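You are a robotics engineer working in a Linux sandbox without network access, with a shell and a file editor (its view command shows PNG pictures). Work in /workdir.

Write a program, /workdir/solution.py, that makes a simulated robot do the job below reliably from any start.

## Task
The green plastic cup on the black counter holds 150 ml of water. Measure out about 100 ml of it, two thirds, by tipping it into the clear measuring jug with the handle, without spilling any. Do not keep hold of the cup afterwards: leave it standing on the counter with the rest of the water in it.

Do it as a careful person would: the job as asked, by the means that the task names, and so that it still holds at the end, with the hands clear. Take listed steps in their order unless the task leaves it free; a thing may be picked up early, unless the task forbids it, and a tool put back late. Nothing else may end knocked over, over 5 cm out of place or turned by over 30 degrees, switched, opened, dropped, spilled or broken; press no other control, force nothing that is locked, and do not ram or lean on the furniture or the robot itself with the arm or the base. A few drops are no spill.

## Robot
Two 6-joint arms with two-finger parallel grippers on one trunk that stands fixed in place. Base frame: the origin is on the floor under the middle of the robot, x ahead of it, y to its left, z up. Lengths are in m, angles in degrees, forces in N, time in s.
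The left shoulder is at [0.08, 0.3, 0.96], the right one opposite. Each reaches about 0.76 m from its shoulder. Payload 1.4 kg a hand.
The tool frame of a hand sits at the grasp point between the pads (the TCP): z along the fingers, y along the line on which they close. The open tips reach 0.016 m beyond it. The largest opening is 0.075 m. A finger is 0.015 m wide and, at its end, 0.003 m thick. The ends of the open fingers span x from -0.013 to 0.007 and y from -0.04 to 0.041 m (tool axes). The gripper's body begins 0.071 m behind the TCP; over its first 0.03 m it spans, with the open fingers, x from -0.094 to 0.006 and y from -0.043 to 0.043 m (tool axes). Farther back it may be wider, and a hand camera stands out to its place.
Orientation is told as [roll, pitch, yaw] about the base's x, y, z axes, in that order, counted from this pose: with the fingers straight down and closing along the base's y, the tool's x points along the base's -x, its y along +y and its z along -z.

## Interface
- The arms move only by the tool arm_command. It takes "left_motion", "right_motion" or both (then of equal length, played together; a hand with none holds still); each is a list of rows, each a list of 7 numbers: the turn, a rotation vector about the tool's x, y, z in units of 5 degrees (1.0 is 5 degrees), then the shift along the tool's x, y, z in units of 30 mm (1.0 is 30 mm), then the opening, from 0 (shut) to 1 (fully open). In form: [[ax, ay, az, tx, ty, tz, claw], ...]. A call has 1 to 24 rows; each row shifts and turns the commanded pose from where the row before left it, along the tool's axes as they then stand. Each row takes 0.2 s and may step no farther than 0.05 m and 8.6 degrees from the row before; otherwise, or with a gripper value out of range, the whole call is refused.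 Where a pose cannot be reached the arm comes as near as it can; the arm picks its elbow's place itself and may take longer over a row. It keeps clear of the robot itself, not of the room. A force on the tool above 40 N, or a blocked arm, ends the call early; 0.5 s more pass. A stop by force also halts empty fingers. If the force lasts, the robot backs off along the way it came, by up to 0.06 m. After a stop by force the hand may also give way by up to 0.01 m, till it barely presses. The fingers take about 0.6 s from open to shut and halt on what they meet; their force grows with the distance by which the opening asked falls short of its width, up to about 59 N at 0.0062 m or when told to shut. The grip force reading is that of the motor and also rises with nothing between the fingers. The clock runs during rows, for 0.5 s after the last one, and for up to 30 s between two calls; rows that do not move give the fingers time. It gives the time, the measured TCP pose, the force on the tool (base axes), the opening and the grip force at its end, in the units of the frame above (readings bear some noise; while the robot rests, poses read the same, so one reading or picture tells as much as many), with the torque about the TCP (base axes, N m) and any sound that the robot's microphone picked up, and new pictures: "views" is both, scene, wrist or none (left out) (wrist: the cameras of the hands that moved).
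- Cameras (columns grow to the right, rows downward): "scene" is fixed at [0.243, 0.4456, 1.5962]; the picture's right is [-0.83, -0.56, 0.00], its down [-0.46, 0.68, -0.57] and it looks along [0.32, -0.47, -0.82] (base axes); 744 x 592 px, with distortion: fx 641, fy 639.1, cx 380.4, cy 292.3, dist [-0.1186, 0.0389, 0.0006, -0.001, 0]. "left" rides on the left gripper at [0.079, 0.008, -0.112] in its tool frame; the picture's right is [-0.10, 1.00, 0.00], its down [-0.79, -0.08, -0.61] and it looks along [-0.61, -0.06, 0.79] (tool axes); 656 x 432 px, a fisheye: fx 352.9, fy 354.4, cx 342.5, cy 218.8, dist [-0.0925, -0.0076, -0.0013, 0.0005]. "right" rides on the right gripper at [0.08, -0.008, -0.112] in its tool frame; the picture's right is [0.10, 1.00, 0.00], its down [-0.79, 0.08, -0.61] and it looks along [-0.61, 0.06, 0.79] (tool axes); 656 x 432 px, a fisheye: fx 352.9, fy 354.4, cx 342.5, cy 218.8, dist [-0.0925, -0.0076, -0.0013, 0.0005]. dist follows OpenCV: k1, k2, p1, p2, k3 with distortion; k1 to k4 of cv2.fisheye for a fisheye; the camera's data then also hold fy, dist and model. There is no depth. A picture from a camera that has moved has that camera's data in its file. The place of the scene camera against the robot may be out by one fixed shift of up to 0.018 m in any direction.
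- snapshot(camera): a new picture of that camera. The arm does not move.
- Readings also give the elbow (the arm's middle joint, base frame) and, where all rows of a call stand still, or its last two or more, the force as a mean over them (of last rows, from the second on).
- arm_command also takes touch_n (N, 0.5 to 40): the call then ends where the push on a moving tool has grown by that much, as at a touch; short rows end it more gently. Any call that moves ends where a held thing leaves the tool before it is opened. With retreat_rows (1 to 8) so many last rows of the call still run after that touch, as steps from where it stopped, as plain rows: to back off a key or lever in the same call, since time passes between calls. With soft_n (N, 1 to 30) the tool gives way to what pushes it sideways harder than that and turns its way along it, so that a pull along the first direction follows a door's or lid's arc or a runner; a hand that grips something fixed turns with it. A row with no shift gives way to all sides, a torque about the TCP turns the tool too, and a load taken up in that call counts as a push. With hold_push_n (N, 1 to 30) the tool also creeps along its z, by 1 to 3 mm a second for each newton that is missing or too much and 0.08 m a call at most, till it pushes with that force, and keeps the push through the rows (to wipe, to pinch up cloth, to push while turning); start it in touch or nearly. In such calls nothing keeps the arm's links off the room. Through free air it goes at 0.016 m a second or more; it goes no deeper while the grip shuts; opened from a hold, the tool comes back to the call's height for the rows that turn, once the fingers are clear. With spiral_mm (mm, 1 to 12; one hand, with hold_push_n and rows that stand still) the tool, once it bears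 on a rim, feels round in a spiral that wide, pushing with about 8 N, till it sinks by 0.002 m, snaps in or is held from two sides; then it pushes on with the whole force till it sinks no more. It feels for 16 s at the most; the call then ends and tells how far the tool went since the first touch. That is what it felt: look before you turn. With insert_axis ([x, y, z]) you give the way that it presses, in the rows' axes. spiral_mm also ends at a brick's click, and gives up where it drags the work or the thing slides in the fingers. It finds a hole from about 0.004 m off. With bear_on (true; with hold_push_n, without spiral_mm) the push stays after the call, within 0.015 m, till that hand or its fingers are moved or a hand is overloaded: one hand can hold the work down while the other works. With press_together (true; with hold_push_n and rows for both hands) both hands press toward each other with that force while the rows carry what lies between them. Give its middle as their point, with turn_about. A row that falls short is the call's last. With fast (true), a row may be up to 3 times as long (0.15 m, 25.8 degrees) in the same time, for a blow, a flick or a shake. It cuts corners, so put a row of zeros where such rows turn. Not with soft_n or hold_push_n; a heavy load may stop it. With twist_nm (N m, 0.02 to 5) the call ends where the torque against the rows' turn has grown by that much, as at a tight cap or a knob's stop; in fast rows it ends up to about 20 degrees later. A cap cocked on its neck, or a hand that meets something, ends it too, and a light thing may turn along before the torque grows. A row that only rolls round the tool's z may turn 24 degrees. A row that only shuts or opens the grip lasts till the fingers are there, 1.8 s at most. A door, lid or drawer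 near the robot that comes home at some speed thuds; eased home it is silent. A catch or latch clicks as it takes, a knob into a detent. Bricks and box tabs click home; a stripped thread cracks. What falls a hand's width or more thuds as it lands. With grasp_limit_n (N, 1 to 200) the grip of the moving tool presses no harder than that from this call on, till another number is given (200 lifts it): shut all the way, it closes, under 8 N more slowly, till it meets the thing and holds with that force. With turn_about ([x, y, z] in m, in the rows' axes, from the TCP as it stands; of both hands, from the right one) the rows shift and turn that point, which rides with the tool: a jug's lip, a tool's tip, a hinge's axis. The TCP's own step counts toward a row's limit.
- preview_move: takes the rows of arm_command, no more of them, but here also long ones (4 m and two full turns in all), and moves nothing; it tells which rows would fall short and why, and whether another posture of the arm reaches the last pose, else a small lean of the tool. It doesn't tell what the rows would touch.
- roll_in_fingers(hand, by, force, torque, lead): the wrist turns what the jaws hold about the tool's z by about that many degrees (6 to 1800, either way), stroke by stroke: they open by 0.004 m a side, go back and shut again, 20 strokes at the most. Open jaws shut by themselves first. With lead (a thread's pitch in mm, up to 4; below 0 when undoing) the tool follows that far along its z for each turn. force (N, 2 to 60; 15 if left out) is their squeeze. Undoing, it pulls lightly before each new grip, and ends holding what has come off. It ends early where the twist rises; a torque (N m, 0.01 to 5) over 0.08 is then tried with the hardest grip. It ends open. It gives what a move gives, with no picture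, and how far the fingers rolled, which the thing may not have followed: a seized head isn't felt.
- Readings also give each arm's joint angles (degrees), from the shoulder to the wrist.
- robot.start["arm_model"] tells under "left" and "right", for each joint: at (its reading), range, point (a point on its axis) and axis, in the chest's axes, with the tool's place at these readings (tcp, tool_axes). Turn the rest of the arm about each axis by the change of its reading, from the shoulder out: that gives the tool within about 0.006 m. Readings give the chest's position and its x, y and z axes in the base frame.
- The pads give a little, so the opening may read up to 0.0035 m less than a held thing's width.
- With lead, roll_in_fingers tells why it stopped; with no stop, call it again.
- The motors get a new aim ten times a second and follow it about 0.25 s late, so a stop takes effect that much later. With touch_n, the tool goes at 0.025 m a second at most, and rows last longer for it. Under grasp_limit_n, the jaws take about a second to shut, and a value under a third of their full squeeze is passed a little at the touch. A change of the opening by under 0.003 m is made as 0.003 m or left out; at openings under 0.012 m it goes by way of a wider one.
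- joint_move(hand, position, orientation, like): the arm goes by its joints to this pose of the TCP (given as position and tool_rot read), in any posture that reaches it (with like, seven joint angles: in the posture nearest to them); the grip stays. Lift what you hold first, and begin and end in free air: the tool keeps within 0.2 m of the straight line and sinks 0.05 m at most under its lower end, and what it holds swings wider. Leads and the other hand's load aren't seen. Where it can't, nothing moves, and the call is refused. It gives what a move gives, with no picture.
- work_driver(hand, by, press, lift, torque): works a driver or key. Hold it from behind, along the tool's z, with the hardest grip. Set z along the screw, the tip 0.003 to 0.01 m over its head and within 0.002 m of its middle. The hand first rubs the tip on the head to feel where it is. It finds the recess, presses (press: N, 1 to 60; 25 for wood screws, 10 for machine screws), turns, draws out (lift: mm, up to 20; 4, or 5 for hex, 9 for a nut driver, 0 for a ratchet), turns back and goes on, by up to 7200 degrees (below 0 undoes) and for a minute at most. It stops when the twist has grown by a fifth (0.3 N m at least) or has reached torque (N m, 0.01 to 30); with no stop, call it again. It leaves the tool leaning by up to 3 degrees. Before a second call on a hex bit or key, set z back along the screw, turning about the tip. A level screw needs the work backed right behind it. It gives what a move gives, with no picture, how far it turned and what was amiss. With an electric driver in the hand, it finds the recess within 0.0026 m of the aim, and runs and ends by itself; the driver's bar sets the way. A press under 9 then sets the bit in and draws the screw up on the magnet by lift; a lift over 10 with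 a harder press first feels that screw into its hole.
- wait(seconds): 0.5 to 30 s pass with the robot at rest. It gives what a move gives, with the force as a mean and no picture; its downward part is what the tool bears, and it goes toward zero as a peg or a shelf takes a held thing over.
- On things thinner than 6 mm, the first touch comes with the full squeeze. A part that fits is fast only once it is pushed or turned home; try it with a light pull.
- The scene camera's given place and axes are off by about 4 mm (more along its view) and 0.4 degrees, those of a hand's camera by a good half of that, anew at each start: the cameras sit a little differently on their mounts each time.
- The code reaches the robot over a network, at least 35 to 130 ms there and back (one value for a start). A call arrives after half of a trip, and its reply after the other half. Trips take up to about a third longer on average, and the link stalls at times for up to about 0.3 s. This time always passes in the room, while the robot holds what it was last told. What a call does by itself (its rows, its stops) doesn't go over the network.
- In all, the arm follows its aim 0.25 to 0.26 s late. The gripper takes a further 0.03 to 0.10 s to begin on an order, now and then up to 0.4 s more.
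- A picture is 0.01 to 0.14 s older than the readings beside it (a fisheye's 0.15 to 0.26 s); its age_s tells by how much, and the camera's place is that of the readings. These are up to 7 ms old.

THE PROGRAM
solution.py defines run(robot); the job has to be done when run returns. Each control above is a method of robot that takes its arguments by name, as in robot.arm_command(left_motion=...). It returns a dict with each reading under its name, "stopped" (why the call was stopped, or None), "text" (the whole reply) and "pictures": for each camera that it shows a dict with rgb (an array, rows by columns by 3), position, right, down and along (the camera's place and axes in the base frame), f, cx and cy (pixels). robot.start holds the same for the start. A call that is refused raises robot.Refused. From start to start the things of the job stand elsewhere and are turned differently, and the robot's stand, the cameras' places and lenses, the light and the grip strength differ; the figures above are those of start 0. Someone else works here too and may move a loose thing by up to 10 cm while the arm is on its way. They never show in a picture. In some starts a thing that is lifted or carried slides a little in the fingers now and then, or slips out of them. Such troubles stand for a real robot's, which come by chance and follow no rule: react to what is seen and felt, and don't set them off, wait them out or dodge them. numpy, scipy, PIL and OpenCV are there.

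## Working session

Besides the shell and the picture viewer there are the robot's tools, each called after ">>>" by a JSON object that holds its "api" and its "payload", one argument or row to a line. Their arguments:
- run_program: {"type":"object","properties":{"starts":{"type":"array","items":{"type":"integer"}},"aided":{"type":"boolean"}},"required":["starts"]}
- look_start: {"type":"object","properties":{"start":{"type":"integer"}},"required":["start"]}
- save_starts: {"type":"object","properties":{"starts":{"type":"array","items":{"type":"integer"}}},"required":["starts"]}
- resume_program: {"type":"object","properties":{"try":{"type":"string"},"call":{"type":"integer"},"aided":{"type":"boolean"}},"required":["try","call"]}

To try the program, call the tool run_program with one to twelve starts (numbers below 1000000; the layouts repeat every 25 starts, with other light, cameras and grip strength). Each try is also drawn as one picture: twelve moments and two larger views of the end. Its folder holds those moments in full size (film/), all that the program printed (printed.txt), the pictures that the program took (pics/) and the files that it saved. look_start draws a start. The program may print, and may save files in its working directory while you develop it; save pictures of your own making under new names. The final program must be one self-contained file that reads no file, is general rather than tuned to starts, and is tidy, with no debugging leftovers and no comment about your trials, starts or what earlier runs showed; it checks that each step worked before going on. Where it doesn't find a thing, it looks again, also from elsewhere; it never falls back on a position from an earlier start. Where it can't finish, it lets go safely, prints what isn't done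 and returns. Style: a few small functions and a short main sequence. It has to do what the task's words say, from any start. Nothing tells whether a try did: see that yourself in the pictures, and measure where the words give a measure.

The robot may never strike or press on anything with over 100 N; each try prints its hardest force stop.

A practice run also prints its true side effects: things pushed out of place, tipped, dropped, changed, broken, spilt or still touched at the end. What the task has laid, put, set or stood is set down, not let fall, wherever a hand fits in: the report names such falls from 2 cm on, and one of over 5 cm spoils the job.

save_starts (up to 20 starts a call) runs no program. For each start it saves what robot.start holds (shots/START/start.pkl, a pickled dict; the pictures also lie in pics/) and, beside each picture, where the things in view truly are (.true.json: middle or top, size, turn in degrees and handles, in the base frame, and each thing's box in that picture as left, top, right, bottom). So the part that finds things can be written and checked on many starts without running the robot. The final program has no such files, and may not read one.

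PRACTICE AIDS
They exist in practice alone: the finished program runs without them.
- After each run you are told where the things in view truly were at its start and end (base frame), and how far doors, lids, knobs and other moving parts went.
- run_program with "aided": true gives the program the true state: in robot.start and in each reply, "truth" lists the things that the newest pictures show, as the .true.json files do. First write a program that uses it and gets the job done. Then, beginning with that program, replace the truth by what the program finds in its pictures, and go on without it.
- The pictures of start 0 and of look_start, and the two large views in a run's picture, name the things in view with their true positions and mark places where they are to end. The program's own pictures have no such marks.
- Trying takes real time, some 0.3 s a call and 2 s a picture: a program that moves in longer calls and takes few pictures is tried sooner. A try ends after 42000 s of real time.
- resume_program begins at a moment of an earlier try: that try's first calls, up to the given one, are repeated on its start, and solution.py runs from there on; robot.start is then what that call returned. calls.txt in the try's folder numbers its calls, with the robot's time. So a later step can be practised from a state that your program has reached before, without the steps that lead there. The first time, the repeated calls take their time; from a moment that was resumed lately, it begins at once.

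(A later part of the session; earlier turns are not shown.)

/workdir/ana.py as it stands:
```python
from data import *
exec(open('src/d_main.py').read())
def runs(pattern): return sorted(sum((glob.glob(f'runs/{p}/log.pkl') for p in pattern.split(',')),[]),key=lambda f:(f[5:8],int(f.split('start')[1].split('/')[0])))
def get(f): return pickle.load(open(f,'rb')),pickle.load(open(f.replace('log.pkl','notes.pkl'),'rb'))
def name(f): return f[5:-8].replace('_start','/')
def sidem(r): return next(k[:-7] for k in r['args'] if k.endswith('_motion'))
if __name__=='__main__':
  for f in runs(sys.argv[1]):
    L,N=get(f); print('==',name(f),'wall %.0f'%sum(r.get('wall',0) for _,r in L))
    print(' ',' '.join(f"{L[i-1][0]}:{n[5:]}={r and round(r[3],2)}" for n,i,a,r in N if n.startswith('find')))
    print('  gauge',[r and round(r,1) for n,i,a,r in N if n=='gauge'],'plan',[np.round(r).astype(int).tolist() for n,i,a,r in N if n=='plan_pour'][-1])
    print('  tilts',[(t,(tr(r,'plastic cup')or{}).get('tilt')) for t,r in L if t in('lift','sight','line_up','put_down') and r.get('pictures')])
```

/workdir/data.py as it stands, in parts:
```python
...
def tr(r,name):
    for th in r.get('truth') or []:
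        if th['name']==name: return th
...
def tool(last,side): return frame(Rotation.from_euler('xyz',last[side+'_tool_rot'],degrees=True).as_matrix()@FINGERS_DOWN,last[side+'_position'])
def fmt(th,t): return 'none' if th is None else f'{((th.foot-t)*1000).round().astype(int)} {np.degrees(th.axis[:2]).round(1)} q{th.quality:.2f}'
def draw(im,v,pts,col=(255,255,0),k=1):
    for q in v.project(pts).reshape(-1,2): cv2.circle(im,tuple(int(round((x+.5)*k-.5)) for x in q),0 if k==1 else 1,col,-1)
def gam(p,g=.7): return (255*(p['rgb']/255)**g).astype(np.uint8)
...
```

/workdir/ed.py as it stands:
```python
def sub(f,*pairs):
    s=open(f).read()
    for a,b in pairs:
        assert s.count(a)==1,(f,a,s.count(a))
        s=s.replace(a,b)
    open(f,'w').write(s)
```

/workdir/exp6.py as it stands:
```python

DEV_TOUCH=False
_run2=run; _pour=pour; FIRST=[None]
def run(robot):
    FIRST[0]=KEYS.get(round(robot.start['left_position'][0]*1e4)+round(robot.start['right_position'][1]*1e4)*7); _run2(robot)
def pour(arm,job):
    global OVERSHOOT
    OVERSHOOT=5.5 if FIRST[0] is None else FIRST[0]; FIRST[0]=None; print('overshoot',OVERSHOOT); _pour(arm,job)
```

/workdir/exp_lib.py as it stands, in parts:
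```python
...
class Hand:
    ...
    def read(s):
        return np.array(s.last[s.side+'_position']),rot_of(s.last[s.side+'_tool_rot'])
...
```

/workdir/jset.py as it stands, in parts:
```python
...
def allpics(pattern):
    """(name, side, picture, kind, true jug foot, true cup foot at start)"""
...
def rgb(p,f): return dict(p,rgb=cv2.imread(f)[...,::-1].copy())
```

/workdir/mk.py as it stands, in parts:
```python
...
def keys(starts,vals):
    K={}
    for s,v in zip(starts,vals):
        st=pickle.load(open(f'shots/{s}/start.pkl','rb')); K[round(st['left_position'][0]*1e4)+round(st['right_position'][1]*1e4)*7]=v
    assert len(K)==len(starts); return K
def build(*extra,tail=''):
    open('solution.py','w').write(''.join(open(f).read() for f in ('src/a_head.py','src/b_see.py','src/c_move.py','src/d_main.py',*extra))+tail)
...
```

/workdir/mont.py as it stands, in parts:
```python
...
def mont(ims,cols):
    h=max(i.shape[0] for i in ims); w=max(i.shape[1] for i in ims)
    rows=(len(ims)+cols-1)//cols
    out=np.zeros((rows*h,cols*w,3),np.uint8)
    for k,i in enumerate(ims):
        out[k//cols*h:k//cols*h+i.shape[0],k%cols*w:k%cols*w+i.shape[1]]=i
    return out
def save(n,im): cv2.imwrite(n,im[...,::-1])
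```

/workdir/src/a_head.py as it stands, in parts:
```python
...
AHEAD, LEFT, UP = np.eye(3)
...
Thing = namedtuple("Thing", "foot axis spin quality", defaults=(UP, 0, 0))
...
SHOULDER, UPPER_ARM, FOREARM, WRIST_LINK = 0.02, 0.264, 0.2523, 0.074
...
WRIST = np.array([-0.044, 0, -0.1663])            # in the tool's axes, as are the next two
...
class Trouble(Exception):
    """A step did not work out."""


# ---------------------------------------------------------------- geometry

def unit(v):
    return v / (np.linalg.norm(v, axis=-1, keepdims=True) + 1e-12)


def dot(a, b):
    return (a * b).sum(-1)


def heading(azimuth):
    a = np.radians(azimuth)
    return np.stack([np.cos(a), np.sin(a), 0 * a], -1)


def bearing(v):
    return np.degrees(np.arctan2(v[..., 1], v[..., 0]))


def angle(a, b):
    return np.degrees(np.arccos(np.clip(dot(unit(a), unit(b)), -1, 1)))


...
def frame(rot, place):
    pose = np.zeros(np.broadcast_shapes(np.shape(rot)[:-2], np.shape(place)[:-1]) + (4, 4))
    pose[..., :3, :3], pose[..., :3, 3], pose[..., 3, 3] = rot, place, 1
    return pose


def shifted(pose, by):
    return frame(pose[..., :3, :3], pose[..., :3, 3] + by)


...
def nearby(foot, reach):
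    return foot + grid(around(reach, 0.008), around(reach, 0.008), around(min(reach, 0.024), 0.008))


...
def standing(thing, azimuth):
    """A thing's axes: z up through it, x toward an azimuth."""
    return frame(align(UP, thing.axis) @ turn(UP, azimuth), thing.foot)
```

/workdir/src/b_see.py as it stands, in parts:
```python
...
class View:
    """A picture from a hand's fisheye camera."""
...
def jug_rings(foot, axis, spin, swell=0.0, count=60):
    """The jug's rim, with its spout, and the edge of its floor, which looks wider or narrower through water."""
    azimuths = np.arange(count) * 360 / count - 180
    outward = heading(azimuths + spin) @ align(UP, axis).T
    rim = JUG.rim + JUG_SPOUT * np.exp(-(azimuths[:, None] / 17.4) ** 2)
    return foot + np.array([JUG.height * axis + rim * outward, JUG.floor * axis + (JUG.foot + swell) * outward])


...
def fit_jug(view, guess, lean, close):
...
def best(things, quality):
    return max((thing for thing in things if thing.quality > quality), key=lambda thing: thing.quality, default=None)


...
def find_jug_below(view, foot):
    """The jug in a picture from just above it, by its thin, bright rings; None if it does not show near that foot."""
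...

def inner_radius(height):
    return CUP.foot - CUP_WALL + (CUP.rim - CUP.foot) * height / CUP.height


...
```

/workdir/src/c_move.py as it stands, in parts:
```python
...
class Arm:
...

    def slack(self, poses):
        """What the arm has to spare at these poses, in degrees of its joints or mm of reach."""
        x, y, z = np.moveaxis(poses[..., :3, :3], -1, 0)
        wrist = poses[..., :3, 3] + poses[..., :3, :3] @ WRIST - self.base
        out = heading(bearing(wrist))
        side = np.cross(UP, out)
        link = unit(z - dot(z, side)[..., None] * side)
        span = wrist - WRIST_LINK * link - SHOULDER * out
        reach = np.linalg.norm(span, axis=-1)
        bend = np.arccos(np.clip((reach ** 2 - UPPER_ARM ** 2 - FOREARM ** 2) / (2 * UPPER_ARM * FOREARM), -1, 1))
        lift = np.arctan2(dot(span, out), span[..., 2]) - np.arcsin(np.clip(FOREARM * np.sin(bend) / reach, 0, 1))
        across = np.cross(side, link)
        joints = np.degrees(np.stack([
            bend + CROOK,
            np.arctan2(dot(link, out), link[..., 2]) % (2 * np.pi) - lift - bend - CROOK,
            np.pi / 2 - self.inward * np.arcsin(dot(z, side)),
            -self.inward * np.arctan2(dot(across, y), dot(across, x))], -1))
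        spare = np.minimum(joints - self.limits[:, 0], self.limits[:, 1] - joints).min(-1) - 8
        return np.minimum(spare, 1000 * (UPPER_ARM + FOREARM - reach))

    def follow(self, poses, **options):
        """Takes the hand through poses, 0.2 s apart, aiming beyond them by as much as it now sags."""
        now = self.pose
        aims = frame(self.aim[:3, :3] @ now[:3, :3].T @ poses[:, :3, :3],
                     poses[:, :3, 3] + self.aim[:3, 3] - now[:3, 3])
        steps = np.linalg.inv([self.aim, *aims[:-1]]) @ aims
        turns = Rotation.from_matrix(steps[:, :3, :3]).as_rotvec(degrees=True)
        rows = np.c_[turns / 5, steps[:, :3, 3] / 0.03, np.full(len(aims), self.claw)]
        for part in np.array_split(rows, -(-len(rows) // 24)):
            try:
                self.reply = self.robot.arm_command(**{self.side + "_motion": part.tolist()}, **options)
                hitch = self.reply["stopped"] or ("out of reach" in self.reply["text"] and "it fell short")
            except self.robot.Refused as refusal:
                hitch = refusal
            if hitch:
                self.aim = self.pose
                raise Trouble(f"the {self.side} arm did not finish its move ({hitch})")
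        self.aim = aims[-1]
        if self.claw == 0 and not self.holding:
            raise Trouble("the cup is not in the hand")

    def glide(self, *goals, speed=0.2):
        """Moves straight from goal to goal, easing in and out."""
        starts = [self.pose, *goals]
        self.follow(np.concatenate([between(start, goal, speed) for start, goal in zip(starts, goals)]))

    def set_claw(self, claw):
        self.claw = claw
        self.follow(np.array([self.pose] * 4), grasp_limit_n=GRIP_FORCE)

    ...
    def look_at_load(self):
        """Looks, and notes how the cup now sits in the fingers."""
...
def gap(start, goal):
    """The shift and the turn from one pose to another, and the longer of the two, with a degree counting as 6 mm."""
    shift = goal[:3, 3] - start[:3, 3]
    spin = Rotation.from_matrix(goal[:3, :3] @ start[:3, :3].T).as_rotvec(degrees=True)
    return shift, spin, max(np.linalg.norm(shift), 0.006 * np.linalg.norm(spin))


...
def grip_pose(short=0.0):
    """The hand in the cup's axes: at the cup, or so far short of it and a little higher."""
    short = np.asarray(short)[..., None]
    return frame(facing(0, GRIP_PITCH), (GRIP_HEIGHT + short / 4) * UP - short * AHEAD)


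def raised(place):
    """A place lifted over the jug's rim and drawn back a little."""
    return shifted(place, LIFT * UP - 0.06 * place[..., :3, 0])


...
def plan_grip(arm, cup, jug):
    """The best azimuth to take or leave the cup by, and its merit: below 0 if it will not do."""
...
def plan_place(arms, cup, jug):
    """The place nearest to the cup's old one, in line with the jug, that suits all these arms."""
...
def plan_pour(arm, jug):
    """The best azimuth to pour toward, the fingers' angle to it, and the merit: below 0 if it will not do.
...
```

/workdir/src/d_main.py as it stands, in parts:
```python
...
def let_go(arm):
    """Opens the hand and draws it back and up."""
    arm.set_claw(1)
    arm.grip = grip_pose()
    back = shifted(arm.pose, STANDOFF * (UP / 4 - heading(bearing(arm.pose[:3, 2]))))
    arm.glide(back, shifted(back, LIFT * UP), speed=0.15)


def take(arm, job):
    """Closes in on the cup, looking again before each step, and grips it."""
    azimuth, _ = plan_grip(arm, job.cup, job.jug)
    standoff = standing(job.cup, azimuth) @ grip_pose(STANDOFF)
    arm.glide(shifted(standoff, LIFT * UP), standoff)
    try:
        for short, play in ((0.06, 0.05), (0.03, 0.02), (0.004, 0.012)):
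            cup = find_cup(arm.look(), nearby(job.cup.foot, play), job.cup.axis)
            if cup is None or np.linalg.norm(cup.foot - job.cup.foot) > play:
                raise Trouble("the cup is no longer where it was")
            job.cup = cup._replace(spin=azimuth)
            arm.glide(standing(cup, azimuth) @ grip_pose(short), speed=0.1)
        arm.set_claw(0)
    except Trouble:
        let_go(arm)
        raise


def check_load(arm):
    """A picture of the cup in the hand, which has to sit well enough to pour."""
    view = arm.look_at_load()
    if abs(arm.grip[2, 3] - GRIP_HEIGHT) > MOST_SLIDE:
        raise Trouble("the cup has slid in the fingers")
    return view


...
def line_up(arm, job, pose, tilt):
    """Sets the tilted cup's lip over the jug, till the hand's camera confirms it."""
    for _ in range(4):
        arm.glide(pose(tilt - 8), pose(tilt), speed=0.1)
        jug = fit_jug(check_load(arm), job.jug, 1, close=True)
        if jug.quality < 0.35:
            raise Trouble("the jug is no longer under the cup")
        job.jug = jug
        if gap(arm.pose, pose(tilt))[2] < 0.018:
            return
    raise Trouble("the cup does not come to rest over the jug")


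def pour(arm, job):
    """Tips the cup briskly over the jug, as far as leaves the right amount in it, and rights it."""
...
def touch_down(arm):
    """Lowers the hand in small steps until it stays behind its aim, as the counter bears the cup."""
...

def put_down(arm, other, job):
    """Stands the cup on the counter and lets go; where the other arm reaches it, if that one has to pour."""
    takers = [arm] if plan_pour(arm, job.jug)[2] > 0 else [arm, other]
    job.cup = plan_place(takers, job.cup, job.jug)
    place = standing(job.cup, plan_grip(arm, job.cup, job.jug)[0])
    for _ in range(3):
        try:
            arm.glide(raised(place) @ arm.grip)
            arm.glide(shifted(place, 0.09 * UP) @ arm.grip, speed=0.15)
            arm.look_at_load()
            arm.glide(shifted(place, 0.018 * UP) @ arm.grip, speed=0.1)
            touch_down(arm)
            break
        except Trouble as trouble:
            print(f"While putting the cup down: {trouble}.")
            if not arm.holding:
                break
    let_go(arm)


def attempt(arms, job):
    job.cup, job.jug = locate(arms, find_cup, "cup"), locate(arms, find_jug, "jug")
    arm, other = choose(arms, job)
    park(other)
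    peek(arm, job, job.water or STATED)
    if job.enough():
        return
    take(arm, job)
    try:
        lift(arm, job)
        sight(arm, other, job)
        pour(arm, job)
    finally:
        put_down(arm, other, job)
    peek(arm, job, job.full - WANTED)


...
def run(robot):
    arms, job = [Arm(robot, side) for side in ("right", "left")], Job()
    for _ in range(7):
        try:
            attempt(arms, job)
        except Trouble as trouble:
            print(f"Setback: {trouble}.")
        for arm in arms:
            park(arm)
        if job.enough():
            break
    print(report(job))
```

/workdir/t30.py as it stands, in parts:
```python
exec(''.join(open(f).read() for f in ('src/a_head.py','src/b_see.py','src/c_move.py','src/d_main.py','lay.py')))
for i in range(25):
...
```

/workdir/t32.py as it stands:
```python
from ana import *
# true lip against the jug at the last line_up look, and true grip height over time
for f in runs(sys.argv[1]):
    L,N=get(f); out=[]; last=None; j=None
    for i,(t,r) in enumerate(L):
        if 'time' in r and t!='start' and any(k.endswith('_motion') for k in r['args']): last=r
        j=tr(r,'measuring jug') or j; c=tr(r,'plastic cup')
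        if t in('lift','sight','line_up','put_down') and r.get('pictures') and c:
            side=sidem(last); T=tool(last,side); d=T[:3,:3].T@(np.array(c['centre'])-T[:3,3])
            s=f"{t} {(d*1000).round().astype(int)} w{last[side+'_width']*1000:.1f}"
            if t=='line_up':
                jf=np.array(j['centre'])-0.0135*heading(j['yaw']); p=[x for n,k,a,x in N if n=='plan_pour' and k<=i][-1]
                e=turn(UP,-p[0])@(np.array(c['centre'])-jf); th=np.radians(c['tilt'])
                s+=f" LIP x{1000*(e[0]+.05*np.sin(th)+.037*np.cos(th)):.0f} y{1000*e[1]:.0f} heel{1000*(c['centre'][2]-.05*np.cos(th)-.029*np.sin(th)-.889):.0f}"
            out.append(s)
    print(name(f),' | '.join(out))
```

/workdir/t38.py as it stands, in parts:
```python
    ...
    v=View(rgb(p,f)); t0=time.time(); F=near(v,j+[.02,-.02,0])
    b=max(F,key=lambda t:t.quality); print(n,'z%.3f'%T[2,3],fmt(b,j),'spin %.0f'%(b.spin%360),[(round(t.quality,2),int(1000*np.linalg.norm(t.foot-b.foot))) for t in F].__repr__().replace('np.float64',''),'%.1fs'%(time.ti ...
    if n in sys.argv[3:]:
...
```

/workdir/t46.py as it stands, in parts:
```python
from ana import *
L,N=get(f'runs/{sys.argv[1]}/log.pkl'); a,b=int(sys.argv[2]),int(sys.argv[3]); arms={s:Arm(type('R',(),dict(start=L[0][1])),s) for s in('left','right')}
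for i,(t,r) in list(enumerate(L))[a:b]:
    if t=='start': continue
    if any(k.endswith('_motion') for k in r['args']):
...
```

View /workdir/runs/014_start122/film.png

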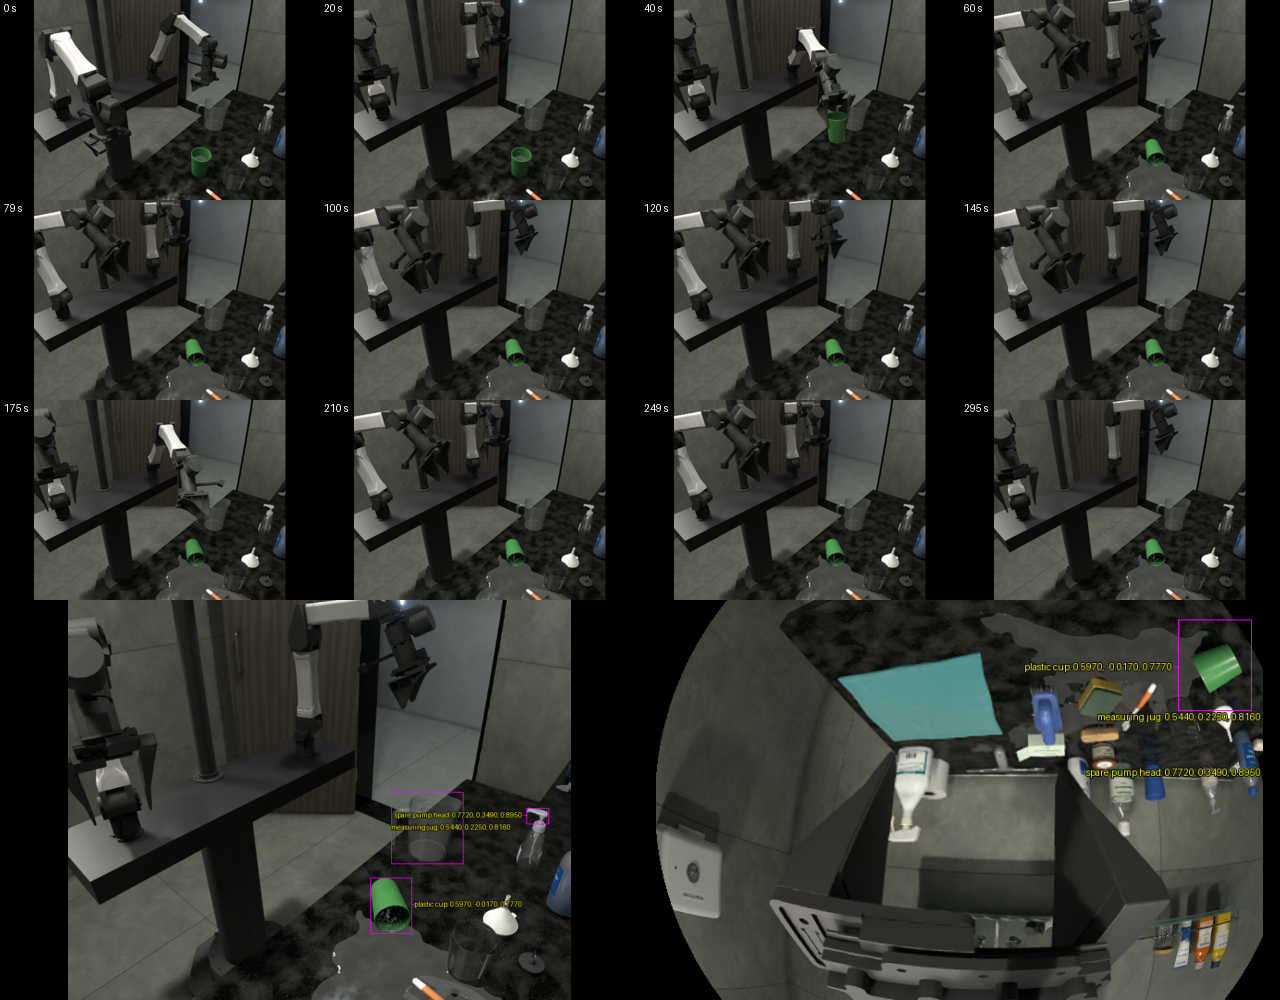

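```bash
cd /workdir && python t46.py 014_start121 20 45 | sed 's/np.float64//g; s/array//g' | cut -c1-260; python t32.py '014*' | cut -c1-420; python ana.py '014*' | grep -v '^ *locate' | cut -c1-250
```

```text
20 take l 4 [ 0.552 -0.102  0.813] [-6.9, -62.8, -32.3] w75.1 J [ 39  56   0  84 -23  89   3] slack 57 
21 take snap (([ 0.58 , -0.117,  0.794]), 0) [('find_cup', (([ 0.576, -0.127,  0.759]), ([2.3, 2.2]), (0.66)))]
22 take l 4 [ 0.576 -0.123  0.81 ] [-6.2, -59.5, -33.2] w75.1 J [ 39  63   0  67 -10  89   3] slack 54 
23 take l 4 [ 0.576 -0.123  0.809] [-6.3, -59.3, -33.3] w70.2 J [39 63  0 67 -9 88  3] slack 54 
24 lift l 11 [ 0.528 -0.084  0.965] [-5.4, -55.4, -33.7] w70.2 J [39 38  0 73 13 89  3] slack 63 
25 lift snap (([ 0.535, -0.081,  0.949]), 2) [('find_cup', (([ 0.529, -0.088,  0.913]), ([1.7, 1.9]), (0.55)))]
26 lift l 3 [ 0.526 -0.081  0.996] [-5.7, -54.3, -33.3] w70.2 J [39 37  0 66 22 89  3] slack 53 
27 sight l 18 [0.658 0.18  1.027] [35.2, -31.9, -60.4] w70.2 J [ 15  53   0  28  53  96 -37] slack 4 
28 sight snap (([0.661, 0.181, 1.017]), 36) [('find_cup', (([0.665, 0.207, 0.984]), ([ -3.9, -32.1]), (0.51))), ('find_jug_below', (([0.675, 0.087, 0.764]), ([-2.5,  2.2]), (0.78)))]
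29 line_up l 10 [0.658 0.154 0.977] [41.9, -26.2, -63.2] w70.2 J [ 20  49   0  48  36 106 -39] slack 23 
30 line_up snap (([0.663, 0.155, 0.967]), 45) [('find_cup', (([0.666, 0.187, 0.937]), ([ -5.1, -38.5]), (0.52)))]
31 put_down l 9 [ 0.533 -0.081  0.989] [-3.3, -53.6, -36.7] w70.2 J [38 40  0 64 23 88  1] slack 48 
32 put_down l 6 [ 0.57  -0.119  0.914] [-5.9, -56.0, -34.4] w70.2 J [39 54  0 56 13 88  2] slack 35 
33 put_down snap (([ 0.578, -0.115,  0.898]), 2) [('find_cup', (([ 0.572, -0.124,  0.862]), ([1.3, 2.7]), (0.55)))]
34 put_down l 7 [ 0.575 -0.126  0.833] [-6.7, -56.0, -34.4] w70.2 J [39 62  0 60  2 87  2] slack 41 
35 touch_down l 1 [ 0.575 -0.124  0.828] [-6.6, -55.5, -34.3] w70.2 J [38 63  0 60  2 87  2] slack 41 
36 touch_down l 1 [ 0.576 -0.125  0.825] [-6.7, -55.7, -34.4] w70.2 J [39 63  0 60  1 87  2] slack 41 
37 touch_down l 1 [ 0.576 -0.125  0.822] [-6.7, -55.6, -34.3] w70.2 J [38 64  0 60  1 87  2] slack 41 
38 touch_down l 1 [ 0.576 -0.124  0.818] [-6.6, -55.5, -34.3] w70.2 J [38 64  0 60  0 87  2] slack 41 
39 touch_down l 1 [ 0.576 -0.125  0.815] [-6.7, -55.8, -34.3] w70.2 J [38 64  0 60  0 87  2] slack 41 
40 touch_down l 1 [ 0.576 -0.125  0.81 ] [-6.7, -55.7, -34.3] w70.2 J [39 65  0 60 -1 87  2] slack 41 
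41 touch_down l 1 [ 0.577 -0.126  0.81 ] [-6.7, -56.2, -34.3] w70.2 J [38 65  0 60 -2 87  2] slack 42 
42 let_go l 4 [ 0.58  -0.129  0.814] [-6.9, -57.7, -34.1] w75.1 J [38 65  0 60 -3 87  2] slack 42 
43 let_go l 16 [ 0.494 -0.05   1.023] [-7.2, -57.3, -33.8] w75.1 J [37 24  0 83 16 86  2] slack 64 
44 run r 3 [ 0.369 -0.383  1.08 ] [-0.3, -28.0, -14.7] w75.1 J [-15  -2   0  85  69  90   0] slack 11 
014/110 lift [38  6 31] w73.2 | put_down [39  5 32] w73.2 | lift [10  3  4] w69.9 | sight [ 4 -2  7] w69.1 | line_up [ 3 -2  7] w69.1 LIP x5 y-7 heel26 | put_down [8 4 7] w69.1
014/114 lift [30  4 25] w72.0 | put_down [31  3 25] w71.5 | lift [2 1 2] w67.9 | sight [-3  0 -4] w67.9 | line_up [-3  0 -4] w67.9 LIP x10 y-7 heel22 | put_down [0 3 2] w67.4
014/116 lift [14  7  8] w68.5 | sight [ 8 -4  5] w68.5 | line_up [ 7 -3  5] w68.5 LIP x5 y-11 heel26 | put_down [12  9  5] w67.6
014/119 lift [-3 -5  2] w67.7 | sight [-8 -1 -9] w66.6 | line_up [ -9  -1 -10] w66.6 LIP x7 y-12 heel26 | put_down [-6 -3 -6] w66.6
014/121 lift [11  8 12] w70.2 | sight [ 4 -2  9] w70.2 | line_up [ 3 -2 11] w70.2 LIP x5 y-2 heel22 | put_down [10  9 12] w70.2 | lift [10  8 11] w68.3 | sight [ 3 -3 10] w68.3 | line_up [ 3 -3 10] w68.3 LIP x4 y-6 heel16 | put_down [5 6 8] w67.2
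014/122 lift [22  8 23] w70.0
== 014/110 wall 1197
  gauge [np.float64(150.8), np.float64(151.6), np.float64(51.8)] plan [-97, 60, 47]
  tilts [('lift', 6), ('put_down', 3), ('lift', 3), ('sight', 33), ('line_up', 44), ('put_down', 1)]
== 014/114 wall 626
  gauge [np.float64(151.6), np.float64(151.6), np.float64(48.5)] plan [-95, 60, 47]
  tilts [('lift', 3), ('put_down', 1), ('lift', 4), ('sight', 39), ('line_up', 44), ('put_down', 1)]
== 014/116 wall 568
  gauge [np.float64(150.8), np.float64(51.8)] plan [-100, 60, 47]
  tilts [('lift', 3), ('sight', 34), ('line_up', 44), ('put_down', 1)]
== 014/119 wall 1179
  gauge [np.float64(150.8), np.float64(50.5)] plan [-91, 60, 47]
  tilts [('lift', 6), ('sight', 37), ('line_up', 45), ('put_down', 3)]
== 014/121 wall 740
  gauge [np.float64(150.8), np.float64(150.8), np.float64(49.9)] plan [-99, 60, 47]
  tilts [('lift', 2), ('sight', 36), ('line_up', 45), ('put_down', 2), ('lift', 4), ('sight', 38), ('line_up', 44), ('put_down', 4)]
== 014/122 wall 592
  gauge [np.float64(150.8), None, None, None, None, None, None, None, None, None] plan [-86, 60, 47]
  tilts [('lift', 9)]
```

```bash
cd /workdir && cat > t47.py <<'E'
from ana import *
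ims=[]
for f in runs(sys.argv[1]):
    L,N=get(f); jug=None
    for i,(t,r) in enumerate(L):
        for n,k,a,x in N:
            if n=='find_jug_below' and k==i+1 and x: jug=Thing(*x)
        if t=='line_up' and r.get('pictures'):
            p=next(iter(r['pictures'].values())); v=View(p); j=tr(r,'measuring jug'); jf=np.array(j['centre'])-0.0135*heading(j['yaw'])-0.072*UP
            a=fit_jug(v,jug,1,True); print(name(f),i,fmt(jug,jf),'spin %.0f true %.0f'%(jug.spin%360,(j['yaw']+180)%360),'->',fmt(a,jf))
            if name(f) in sys.argv[2:]:
                im=cv2.resize(gam(p),None,fx=2,fy=2,interpolation=cv2.INTER_CUBIC); ims.append(im[:600,100:800].copy()); draw(im,v,jug_rings(*jug[:3]),(255,0,255),2); draw(im,v,jug_rings(*a[:3]),k=2); ims.append(im[:600,100:800])
            jug=a
if ims: save('v/a.png',mont(ims,2))
E
python t47.py '014*' 014/121
```

```text
014/110 62 [6 0 2] [-0.5 -0.8] q0.84 spin 188 true 188 -> [ 4 -1  3] [-0.3 -0.2] q0.68
014/114 62 [  2 -16   1] [0.6 2.9] q0.78 spin 261 true 260 -> [  2 -12  -2] [0.6 3.2] q0.62
014/116 26 [ 9 -1  6] [-2.2 -0.9] q0.90 spin 180 true 183 -> [ 6 -3  6] [-1.4 -0.5] q0.68
014/119 26 [-7  0 -2] [1.2 0.2] q0.78 spin 149 true 150 -> [-7  2 -2] [1.4 0.1] q0.67
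014/121 30 [ 15 -11  20] [-2.5  2.2] q0.78 spin 35 true 33 -> [ 19 -18   3] [-3.1 -2. ] q0.23
014/121 75 [  7 -10  12] [-1.6  2. ] q0.77 spin 40 true 33 -> [ 5 -9 11] [-1.5  2.2] q0.63
```

View /workdir/v/a.png

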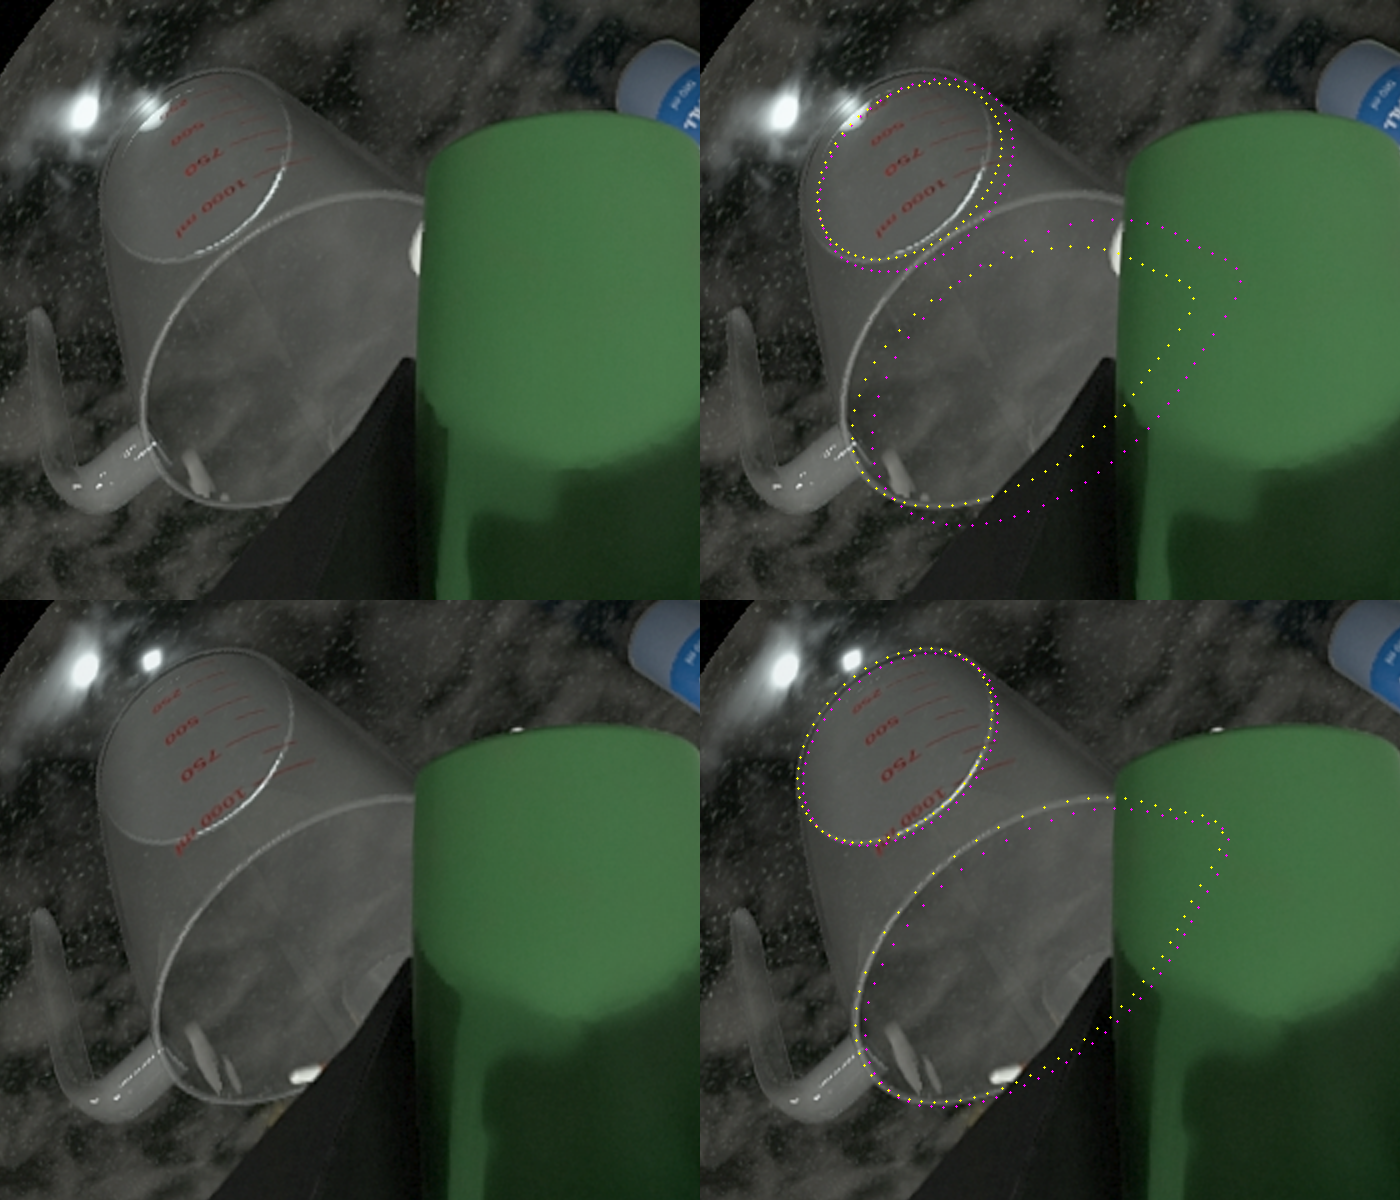

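```bash
cd /workdir && python - <<'E'
from ed import sub
sub('src/a_head.py',
('''    """A step did not work out."""
''','''    """A step did not work out."""


class Stuck(Exception):
    """It would not be safe to go on."""
'''))
sub('src/b_see.py',
('''def inner_radius(''','''def refit_jug(view, jug):
    """The jug in a picture from just above it, close to where it was last seen; None if it is not there."""
    feet = nearby(jug.foot, 0.008).reshape(-1, 3)
    return best((fit_jug(view, jug._replace(foot=foot), 1, close=True) for foot in feet), 0.45)


def inner_radius('''))
sub('src/c_move.py',
('''    def slack(self, poses):
        """What the arm has to spare at these poses, in degrees of its joints or mm of reach."""
        x, y, z = np.moveaxis(poses[..., :3, :3], -1, 0)
        wrist = poses[..., :3, 3] + poses[..., :3, :3] @ WRIST - self.base
        out = heading(bearing(wrist))
        side = np.cross(UP, out)
        link = unit(z - dot(z, side)[..., None] * side)
        span = wrist - WRIST_LINK * link - SHOULDER * out
        reach = np.linalg.norm(span, axis=-1)
''','''    def links(self, poses):
        """At these poses: the arm's way outward and sideways, its wrist's link, and its span from the shoulder to that."""
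        wrist = poses[..., :3, 3] + poses[..., :3, :3] @ WRIST - self.base
        out = heading(bearing(wrist))
        side = np.cross(UP, out)
        link = unit(poses[..., :3, 2] - dot(poses[..., :3, 2], side)[..., None] * side)
        return out, side, link, wrist - WRIST_LINK * link - SHOULDER * out

    def within_reach(self, poses):
        """The poses, drawn toward the shoulder where the arm would be stretched."""
        out, _, _, span = self.links(poses)
        farthest = np.sqrt((UPPER_ARM + FOREARM - 0.004) ** 2 - span[:, 2] ** 2)
        return shifted(poses, np.minimum(farthest - dot(span, out), 0)[:, None] * out)

    def slack(self, poses):
        """What the arm has to spare at these poses, in degrees of its joints or mm of reach."""
        x, y, z = np.moveaxis(poses[..., :3, :3], -1, 0)
        out, side, link, span = self.links(poses)
        reach = np.linalg.norm(span, axis=-1)
'''),
('''        aims = frame(self.aim[:3, :3] @ now[:3, :3].T @ poses[:, :3, :3],
                     poses[:, :3, 3] + self.aim[:3, 3] - now[:3, 3])
''','''        aims = self.within_reach(frame(self.aim[:3, :3] @ now[:3, :3].T @ poses[:, :3, :3],
                                       poses[:, :3, 3] + self.aim[:3, 3] - now[:3, 3]))
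'''))
s=open('src/d_main.py').read()
a=s.index('def put_down('); b=s.index('def attempt(')
s=s[:a]+'''def stand_cup(arm, place):
    """Takes the cup over to a place and down onto the counter."""
    arm.glide(raised(place) @ arm.grip)
    arm.glide(shifted(place, 0.09 * UP) @ arm.grip, speed=0.15)
    arm.look_at_load()
    arm.glide(shifted(place, 0.018 * UP) @ arm.grip, speed=0.1)
    touch_down(arm)


def put_down(arm, other, job):
    """Stands the cup on the counter, and only then lets go; where the other arm reaches it, if that one has to pour."""
    takers = [arm] if plan_pour(arm, job.jug)[2] > 0 else [arm, other]
    job.cup = plan_place(takers, job.cup, job.jug)
    azimuth, _ = plan_grip(arm, job.cup, job.jug)
    for swing in (0, 0, -10, 10):
        try:
            stand_cup(arm, standing(job.cup, azimuth + swing))
        except Trouble as trouble:
            print(f"While putting the cup down: {trouble}.")
            if arm.holding:
                continue
        return let_go(arm)
    raise Stuck("the cup is still in the hand, as it could not be stood on the counter")


'''+s[b:]
open('src/d_main.py','w').write(s)
sub('src/d_main.py',
('''        jug = fit_jug(check_load(arm), job.jug, 1, close=True)
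        if jug.quality < 0.35:
''','''        jug = refit_jug(check_load(arm), job.jug)
        if jug is None:
'''),
('''            print(f"Setback: {trouble}.")
''','''            print(f"Setback: {trouble}.")
        except Stuck as reason:
            return print(f"Not done: {reason}.")
'''))
sub('dev_wrap.py',("'find_jug_below',","'find_jug_below','refit_jug',"))
E
cat > t48.py <<'E'
from jset import *
exec(open('src/d_main.py').read())
prev=None
for n,s,p,f,k,j,c,T in allpics(sys.argv[1]):
    if k!='near':
        prev=None; continue
    v=View(rgb(p,f))
    if prev is None or T[2,3]>1.003: prev=find_jug_below(v,j+[.02,-.02,0]); continue
    t0=time.time(); F=[fit_jug(v,prev._replace(foot=foot),1,True) for foot in nearby(prev.foot,.008).reshape(-1,3)]; b=best(F,0); o=F[13]
    wrong=[t.quality for t in F if np.linalg.norm(t.foot-b.foot)>.005 or angle(t.axis,b.axis)>1.5]
    print(n,fmt(prev,j),'| one',fmt(o,j),'| many',fmt(b,j),'wrong %.2f n%d'%(max(wrong,default=0),27-len(wrong)),'%.1fs'%(time.time()-t0),flush=True); prev=b
E
python t48.py '014*,011*' > o1.txt & python t48.py '012*' > o2.txt; wait; cat o1.txt o2.txt
cat > t49.py <<'E'
from ana import *
# hand's miss at the grip, and least reach slack of the commanded poses
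for f in runs('010*,011*,014*'):
    L,N=get(f); out=[]
    for i,(t,r) in enumerate(L):
        if t=='take' and 'grasp_limit_n' in r['args']:
            s=sidem(r); x=[x for n,k,a,x in N if n=='find_cup' and k<=i][-1]; T=tool(L[i-1][1],s); cup=Thing(*x)
            d=(np.linalg.inv(standing(cup,bearing(T[:3,2])))@T)[:3,3]-grip_pose(.004)[:3,3]; out.append((d*1000).round().astype(int))
    print(name(f),*out)
E
python t49.py
```

```text
011/1:077 [ 14 -15  11] [-1.6  1.8] q0.82 | one [  9 -17  10] [-1.6  2.5] q0.72 | many [  9 -17  10] [-1.6  2.5] q0.72 wrong 0.50 n17 1.9s
011/4:038 [3 9 8] [-0.1 -1.6] q0.89 | one [2 9 9] [-0.1 -2.4] q0.54 | many [ 2 10  8] [ 0.1 -2.1] q0.81 wrong 0.62 n16 2.6s
011/6:032 [11 -1  7] [-2.6  1.2] q0.82 | one [8 3 9] [-2.5  1. ] q0.68 | many [8 3 9] [-2.5  1. ] q0.68 wrong 0.62 n17 2.2s
011/6:093 [15  5  5] [-3.3  0.3] q0.75 | one [10  6  7] [-3.2  0.2] q0.58 | many [10  6  8] [-3.2  0.2] q0.58 wrong 0.47 n10 2.1s
011/7:033 [6 5 6] [-0.6 -0.6] q0.82 | one [6 6 7] [-0.7 -0.9] q0.67 | many [6 5 8] [-0.7 -1.2] q0.69 wrong 0.51 n16 2.0s
011/9:033 [-3 13 -4] [ 0.8 -2.8] q0.82 | one [-4 13 -4] [ 1.3 -3.1] q0.62 | many [-4 12 -4] [ 1.3 -3.1] q0.64 wrong 0.51 n19 2.1s
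011/9:091 [-2 10 -7] [ 0.7 -2.2] q0.75 | one [-3  9 -5] [ 0.9 -2.3] q0.52 | many [ 0  8 -5] [ 0.2 -2. ] q0.55 wrong 0.49 n14 3.0s
011/24:032 [ 5 22 14] [-0.8 -3.5] q0.82 | one [-2 21 11] [-0.5 -4.1] q0.67 | many [-2 21 11] [-0.5 -4.1] q0.68 wrong 0.52 n17 2.1s
011/34:033 [-2 12 -8] [ 1.3 -3. ] q0.81 | one [-1 11 -7] [ 1.5 -3.2] q0.68 | many [-1 11 -7] [ 1.5 -3.2] q0.68 wrong 0.52 n18 2.0s
014/110:078 [5 0 2] [-0.5 -0.8] q0.84 | one [ 4 -1  3] [-0.3 -0.2] q0.68 | many [ 4 -1  3] [-0.3 -0.2] q0.68 wrong 0.56 n13 1.9s
014/114:077 [  2 -16   1] [0.6 2.9] q0.78 | one [  2 -12  -2] [0.6 3.2] q0.62 | many [  2 -12  -2] [0.6 3.2] q0.63 wrong 0.48 n18 2.1s
014/116:033 [ 9 -1  6] [-2.1 -0.9] q0.90 | one [ 6 -3  6] [-1.4 -0.5] q0.68 | many [ 6 -3  6] [-1.4 -0.5] q0.69 wrong 0.52 n18 2.1s
014/119:033 [-7  0 -2] [1.2 0.2] q0.78 | one [-7  2 -2] [1.4 0.1] q0.67 | many [-7  2 -2] [1.4 0.1] q0.68 wrong 0.50 n15 2.2s
014/121:038 [ 15 -11  20] [-2.3  2.1] q0.78 | one [ 18 -17   5] [-4.1 -0.4] q0.24 | many [  6 -11  10] [-1.6  2.2] q0.62 wrong 0.37 n7 2.6s
014/121:093 [  8 -10  12] [-1.6  2. ] q0.76 | one [ 5 -9 10] [-1.6  2.2] q0.62 | many [ 4 -8 11] [-1.5  2.3] q0.66 wrong 0.51 n20 2.5s
012/101:074 [ 10 -15   8] [-1.   1.9] q0.85 | one [  8 -15   6] [-1.1  2.5] q0.73 | many [  8 -15   6] [-1.1  2.5] q0.73 wrong 0.57 n18 1.9s
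012/110:096 [6 0 3] [-0.6 -0.7] q0.87 | one [ 4 -1  4] [-0.4 -0.3] q0.70 | many [ 4 -1  4] [-0.4 -0.3] q0.71 wrong 0.61 n15 2.0s
012/113:032 [ 11 -10  11] [-1.9  1.6] q0.85 | one [ 8 -9 11] [-1.9  1.8] q0.60 | many [ 8 -9 11] [-1.9  1.7] q0.62 wrong 0.51 n18 1.8s
012/113:034 [ 8 -9 11] [-1.9  1.7] q0.62 | one [  8 -10   9] [-1.6  2. ] q0.59 | many [  8 -10   9] [-1.7  2. ] q0.60 wrong 0.38 n23 2.1s
012/114:099 [  2 -15   1] [0.6 2.9] q0.78 | one [  2 -12  -2] [0.6 3.1] q0.62 | many [  2 -12  -2] [0.6 3.1] q0.62 wrong 0.48 n16 2.3s
012/116:032 [ 9 -1  6] [-2.1 -0.9] q0.90 | one [ 6 -3  6] [-1.5 -0.5] q0.68 | many [ 6 -3  6] [-1.5 -0.5] q0.68 wrong 0.52 n18 1.9s
012/117:032 [ -1 -11   1] [0.8 0.7] q0.82 | one [-2 -9  2] [0.4 0.8] q0.65 | many [-2 -9  2] [0.4 0.8] q0.67 wrong 0.50 n17 2.3s
012/119:042 [-7  1 -2] [ 1.3 -0.1] q0.83 | one [-7  1 -2] [1.7 0.2] q0.72 | many [-7  1 -2] [1.7 0.2] q0.72 wrong 0.55 n17 2.1s
012/120:034 [ 6 -7 15] [-2.   1.4] q0.84 | one [ 3 -8 14] [-1.8  1.8] q0.69 | many [ 3 -8 14] [-1.8  1.8] q0.71 wrong 0.48 n17 2.3s
012/121:083 [  8 -10  13] [-1.7  1.9] q0.78 | one [  5 -10  10] [-1.6  2.4] q0.64 | many [  5 -10  10] [-1.6  2.4] q0.65 wrong 0.45 n21 2.6s
012/122:038 [9 6 3] [-0.1 -1.2] q0.82 | one [7 3 4] [-0.6 -0.9] q0.73 | many [8 3 4] [-0.6 -0.9] q0.75 wrong 0.53 n19 2.5s
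012/123:032 [-1 12 -2] [ 0.6 -2.8] q0.68 | one [-2 11  2] [ 0.7 -3.4] q0.67 | many [-2 11  2] [ 0.7 -3.4] q0.68 wrong 0.50 n18 2.1s
010/0 [1 0 2]
010/2 [-2  0 -2]
010/3 [0 0 1]
010/5 [0 0 0]
010/8 [0 0 1]
010/11 [-1 -1  1]
010/12 [-1  1 -1]
010/15 [-1  0  1]
011/1 [ 0 -1  0] [ 0 -1  0]
011/4 [-1  0  0]
011/6 [0 0 1] [ 0  0 -1]
011/7 [0 1 1]
011/9 [1 1 0] [ 0 -1  0]
011/18 [0 0 1]
011/24 [0 0 0]
011/34 [-2  1  1]
014/110 [0 0 1] [1 1 2]
014/114 [0 0 1] [0 0 1]
014/116 [ 1 -1  0]
014/119 [0 0 0]
014/121 [2 1 2] [1 0 1]
014/122 [2 0 1]
```

```bash
cd /workdir && python - <<'E'
from ed import sub
sub('src/d_main.py',
('''            arm.glide(standing(cup, azimuth) @ grip_pose(short), speed=0.1)
        arm.set_claw(0)
''','''            goal = standing(cup, azimuth) @ grip_pose(short)
            arm.glide(goal, speed=0.1)
        if np.linalg.norm(gap(arm.pose, goal)[0]) > 0.01:
            raise Trouble("the fingers did not get round the cup")
        arm.set_claw(0)
'''))
sub('exp6.py',("OVERSHOOT=5.5 if","OVERSHOOT=5.9 if"))
import mk
mk.build('dev_wrap.py','exp6.py',tail='KEYS=%r\n'%mk.keys([22,16,13,21],[1.5,1.0,1.5,0.5]))
E
python -c "import solution"
```

```text
(no output)
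```

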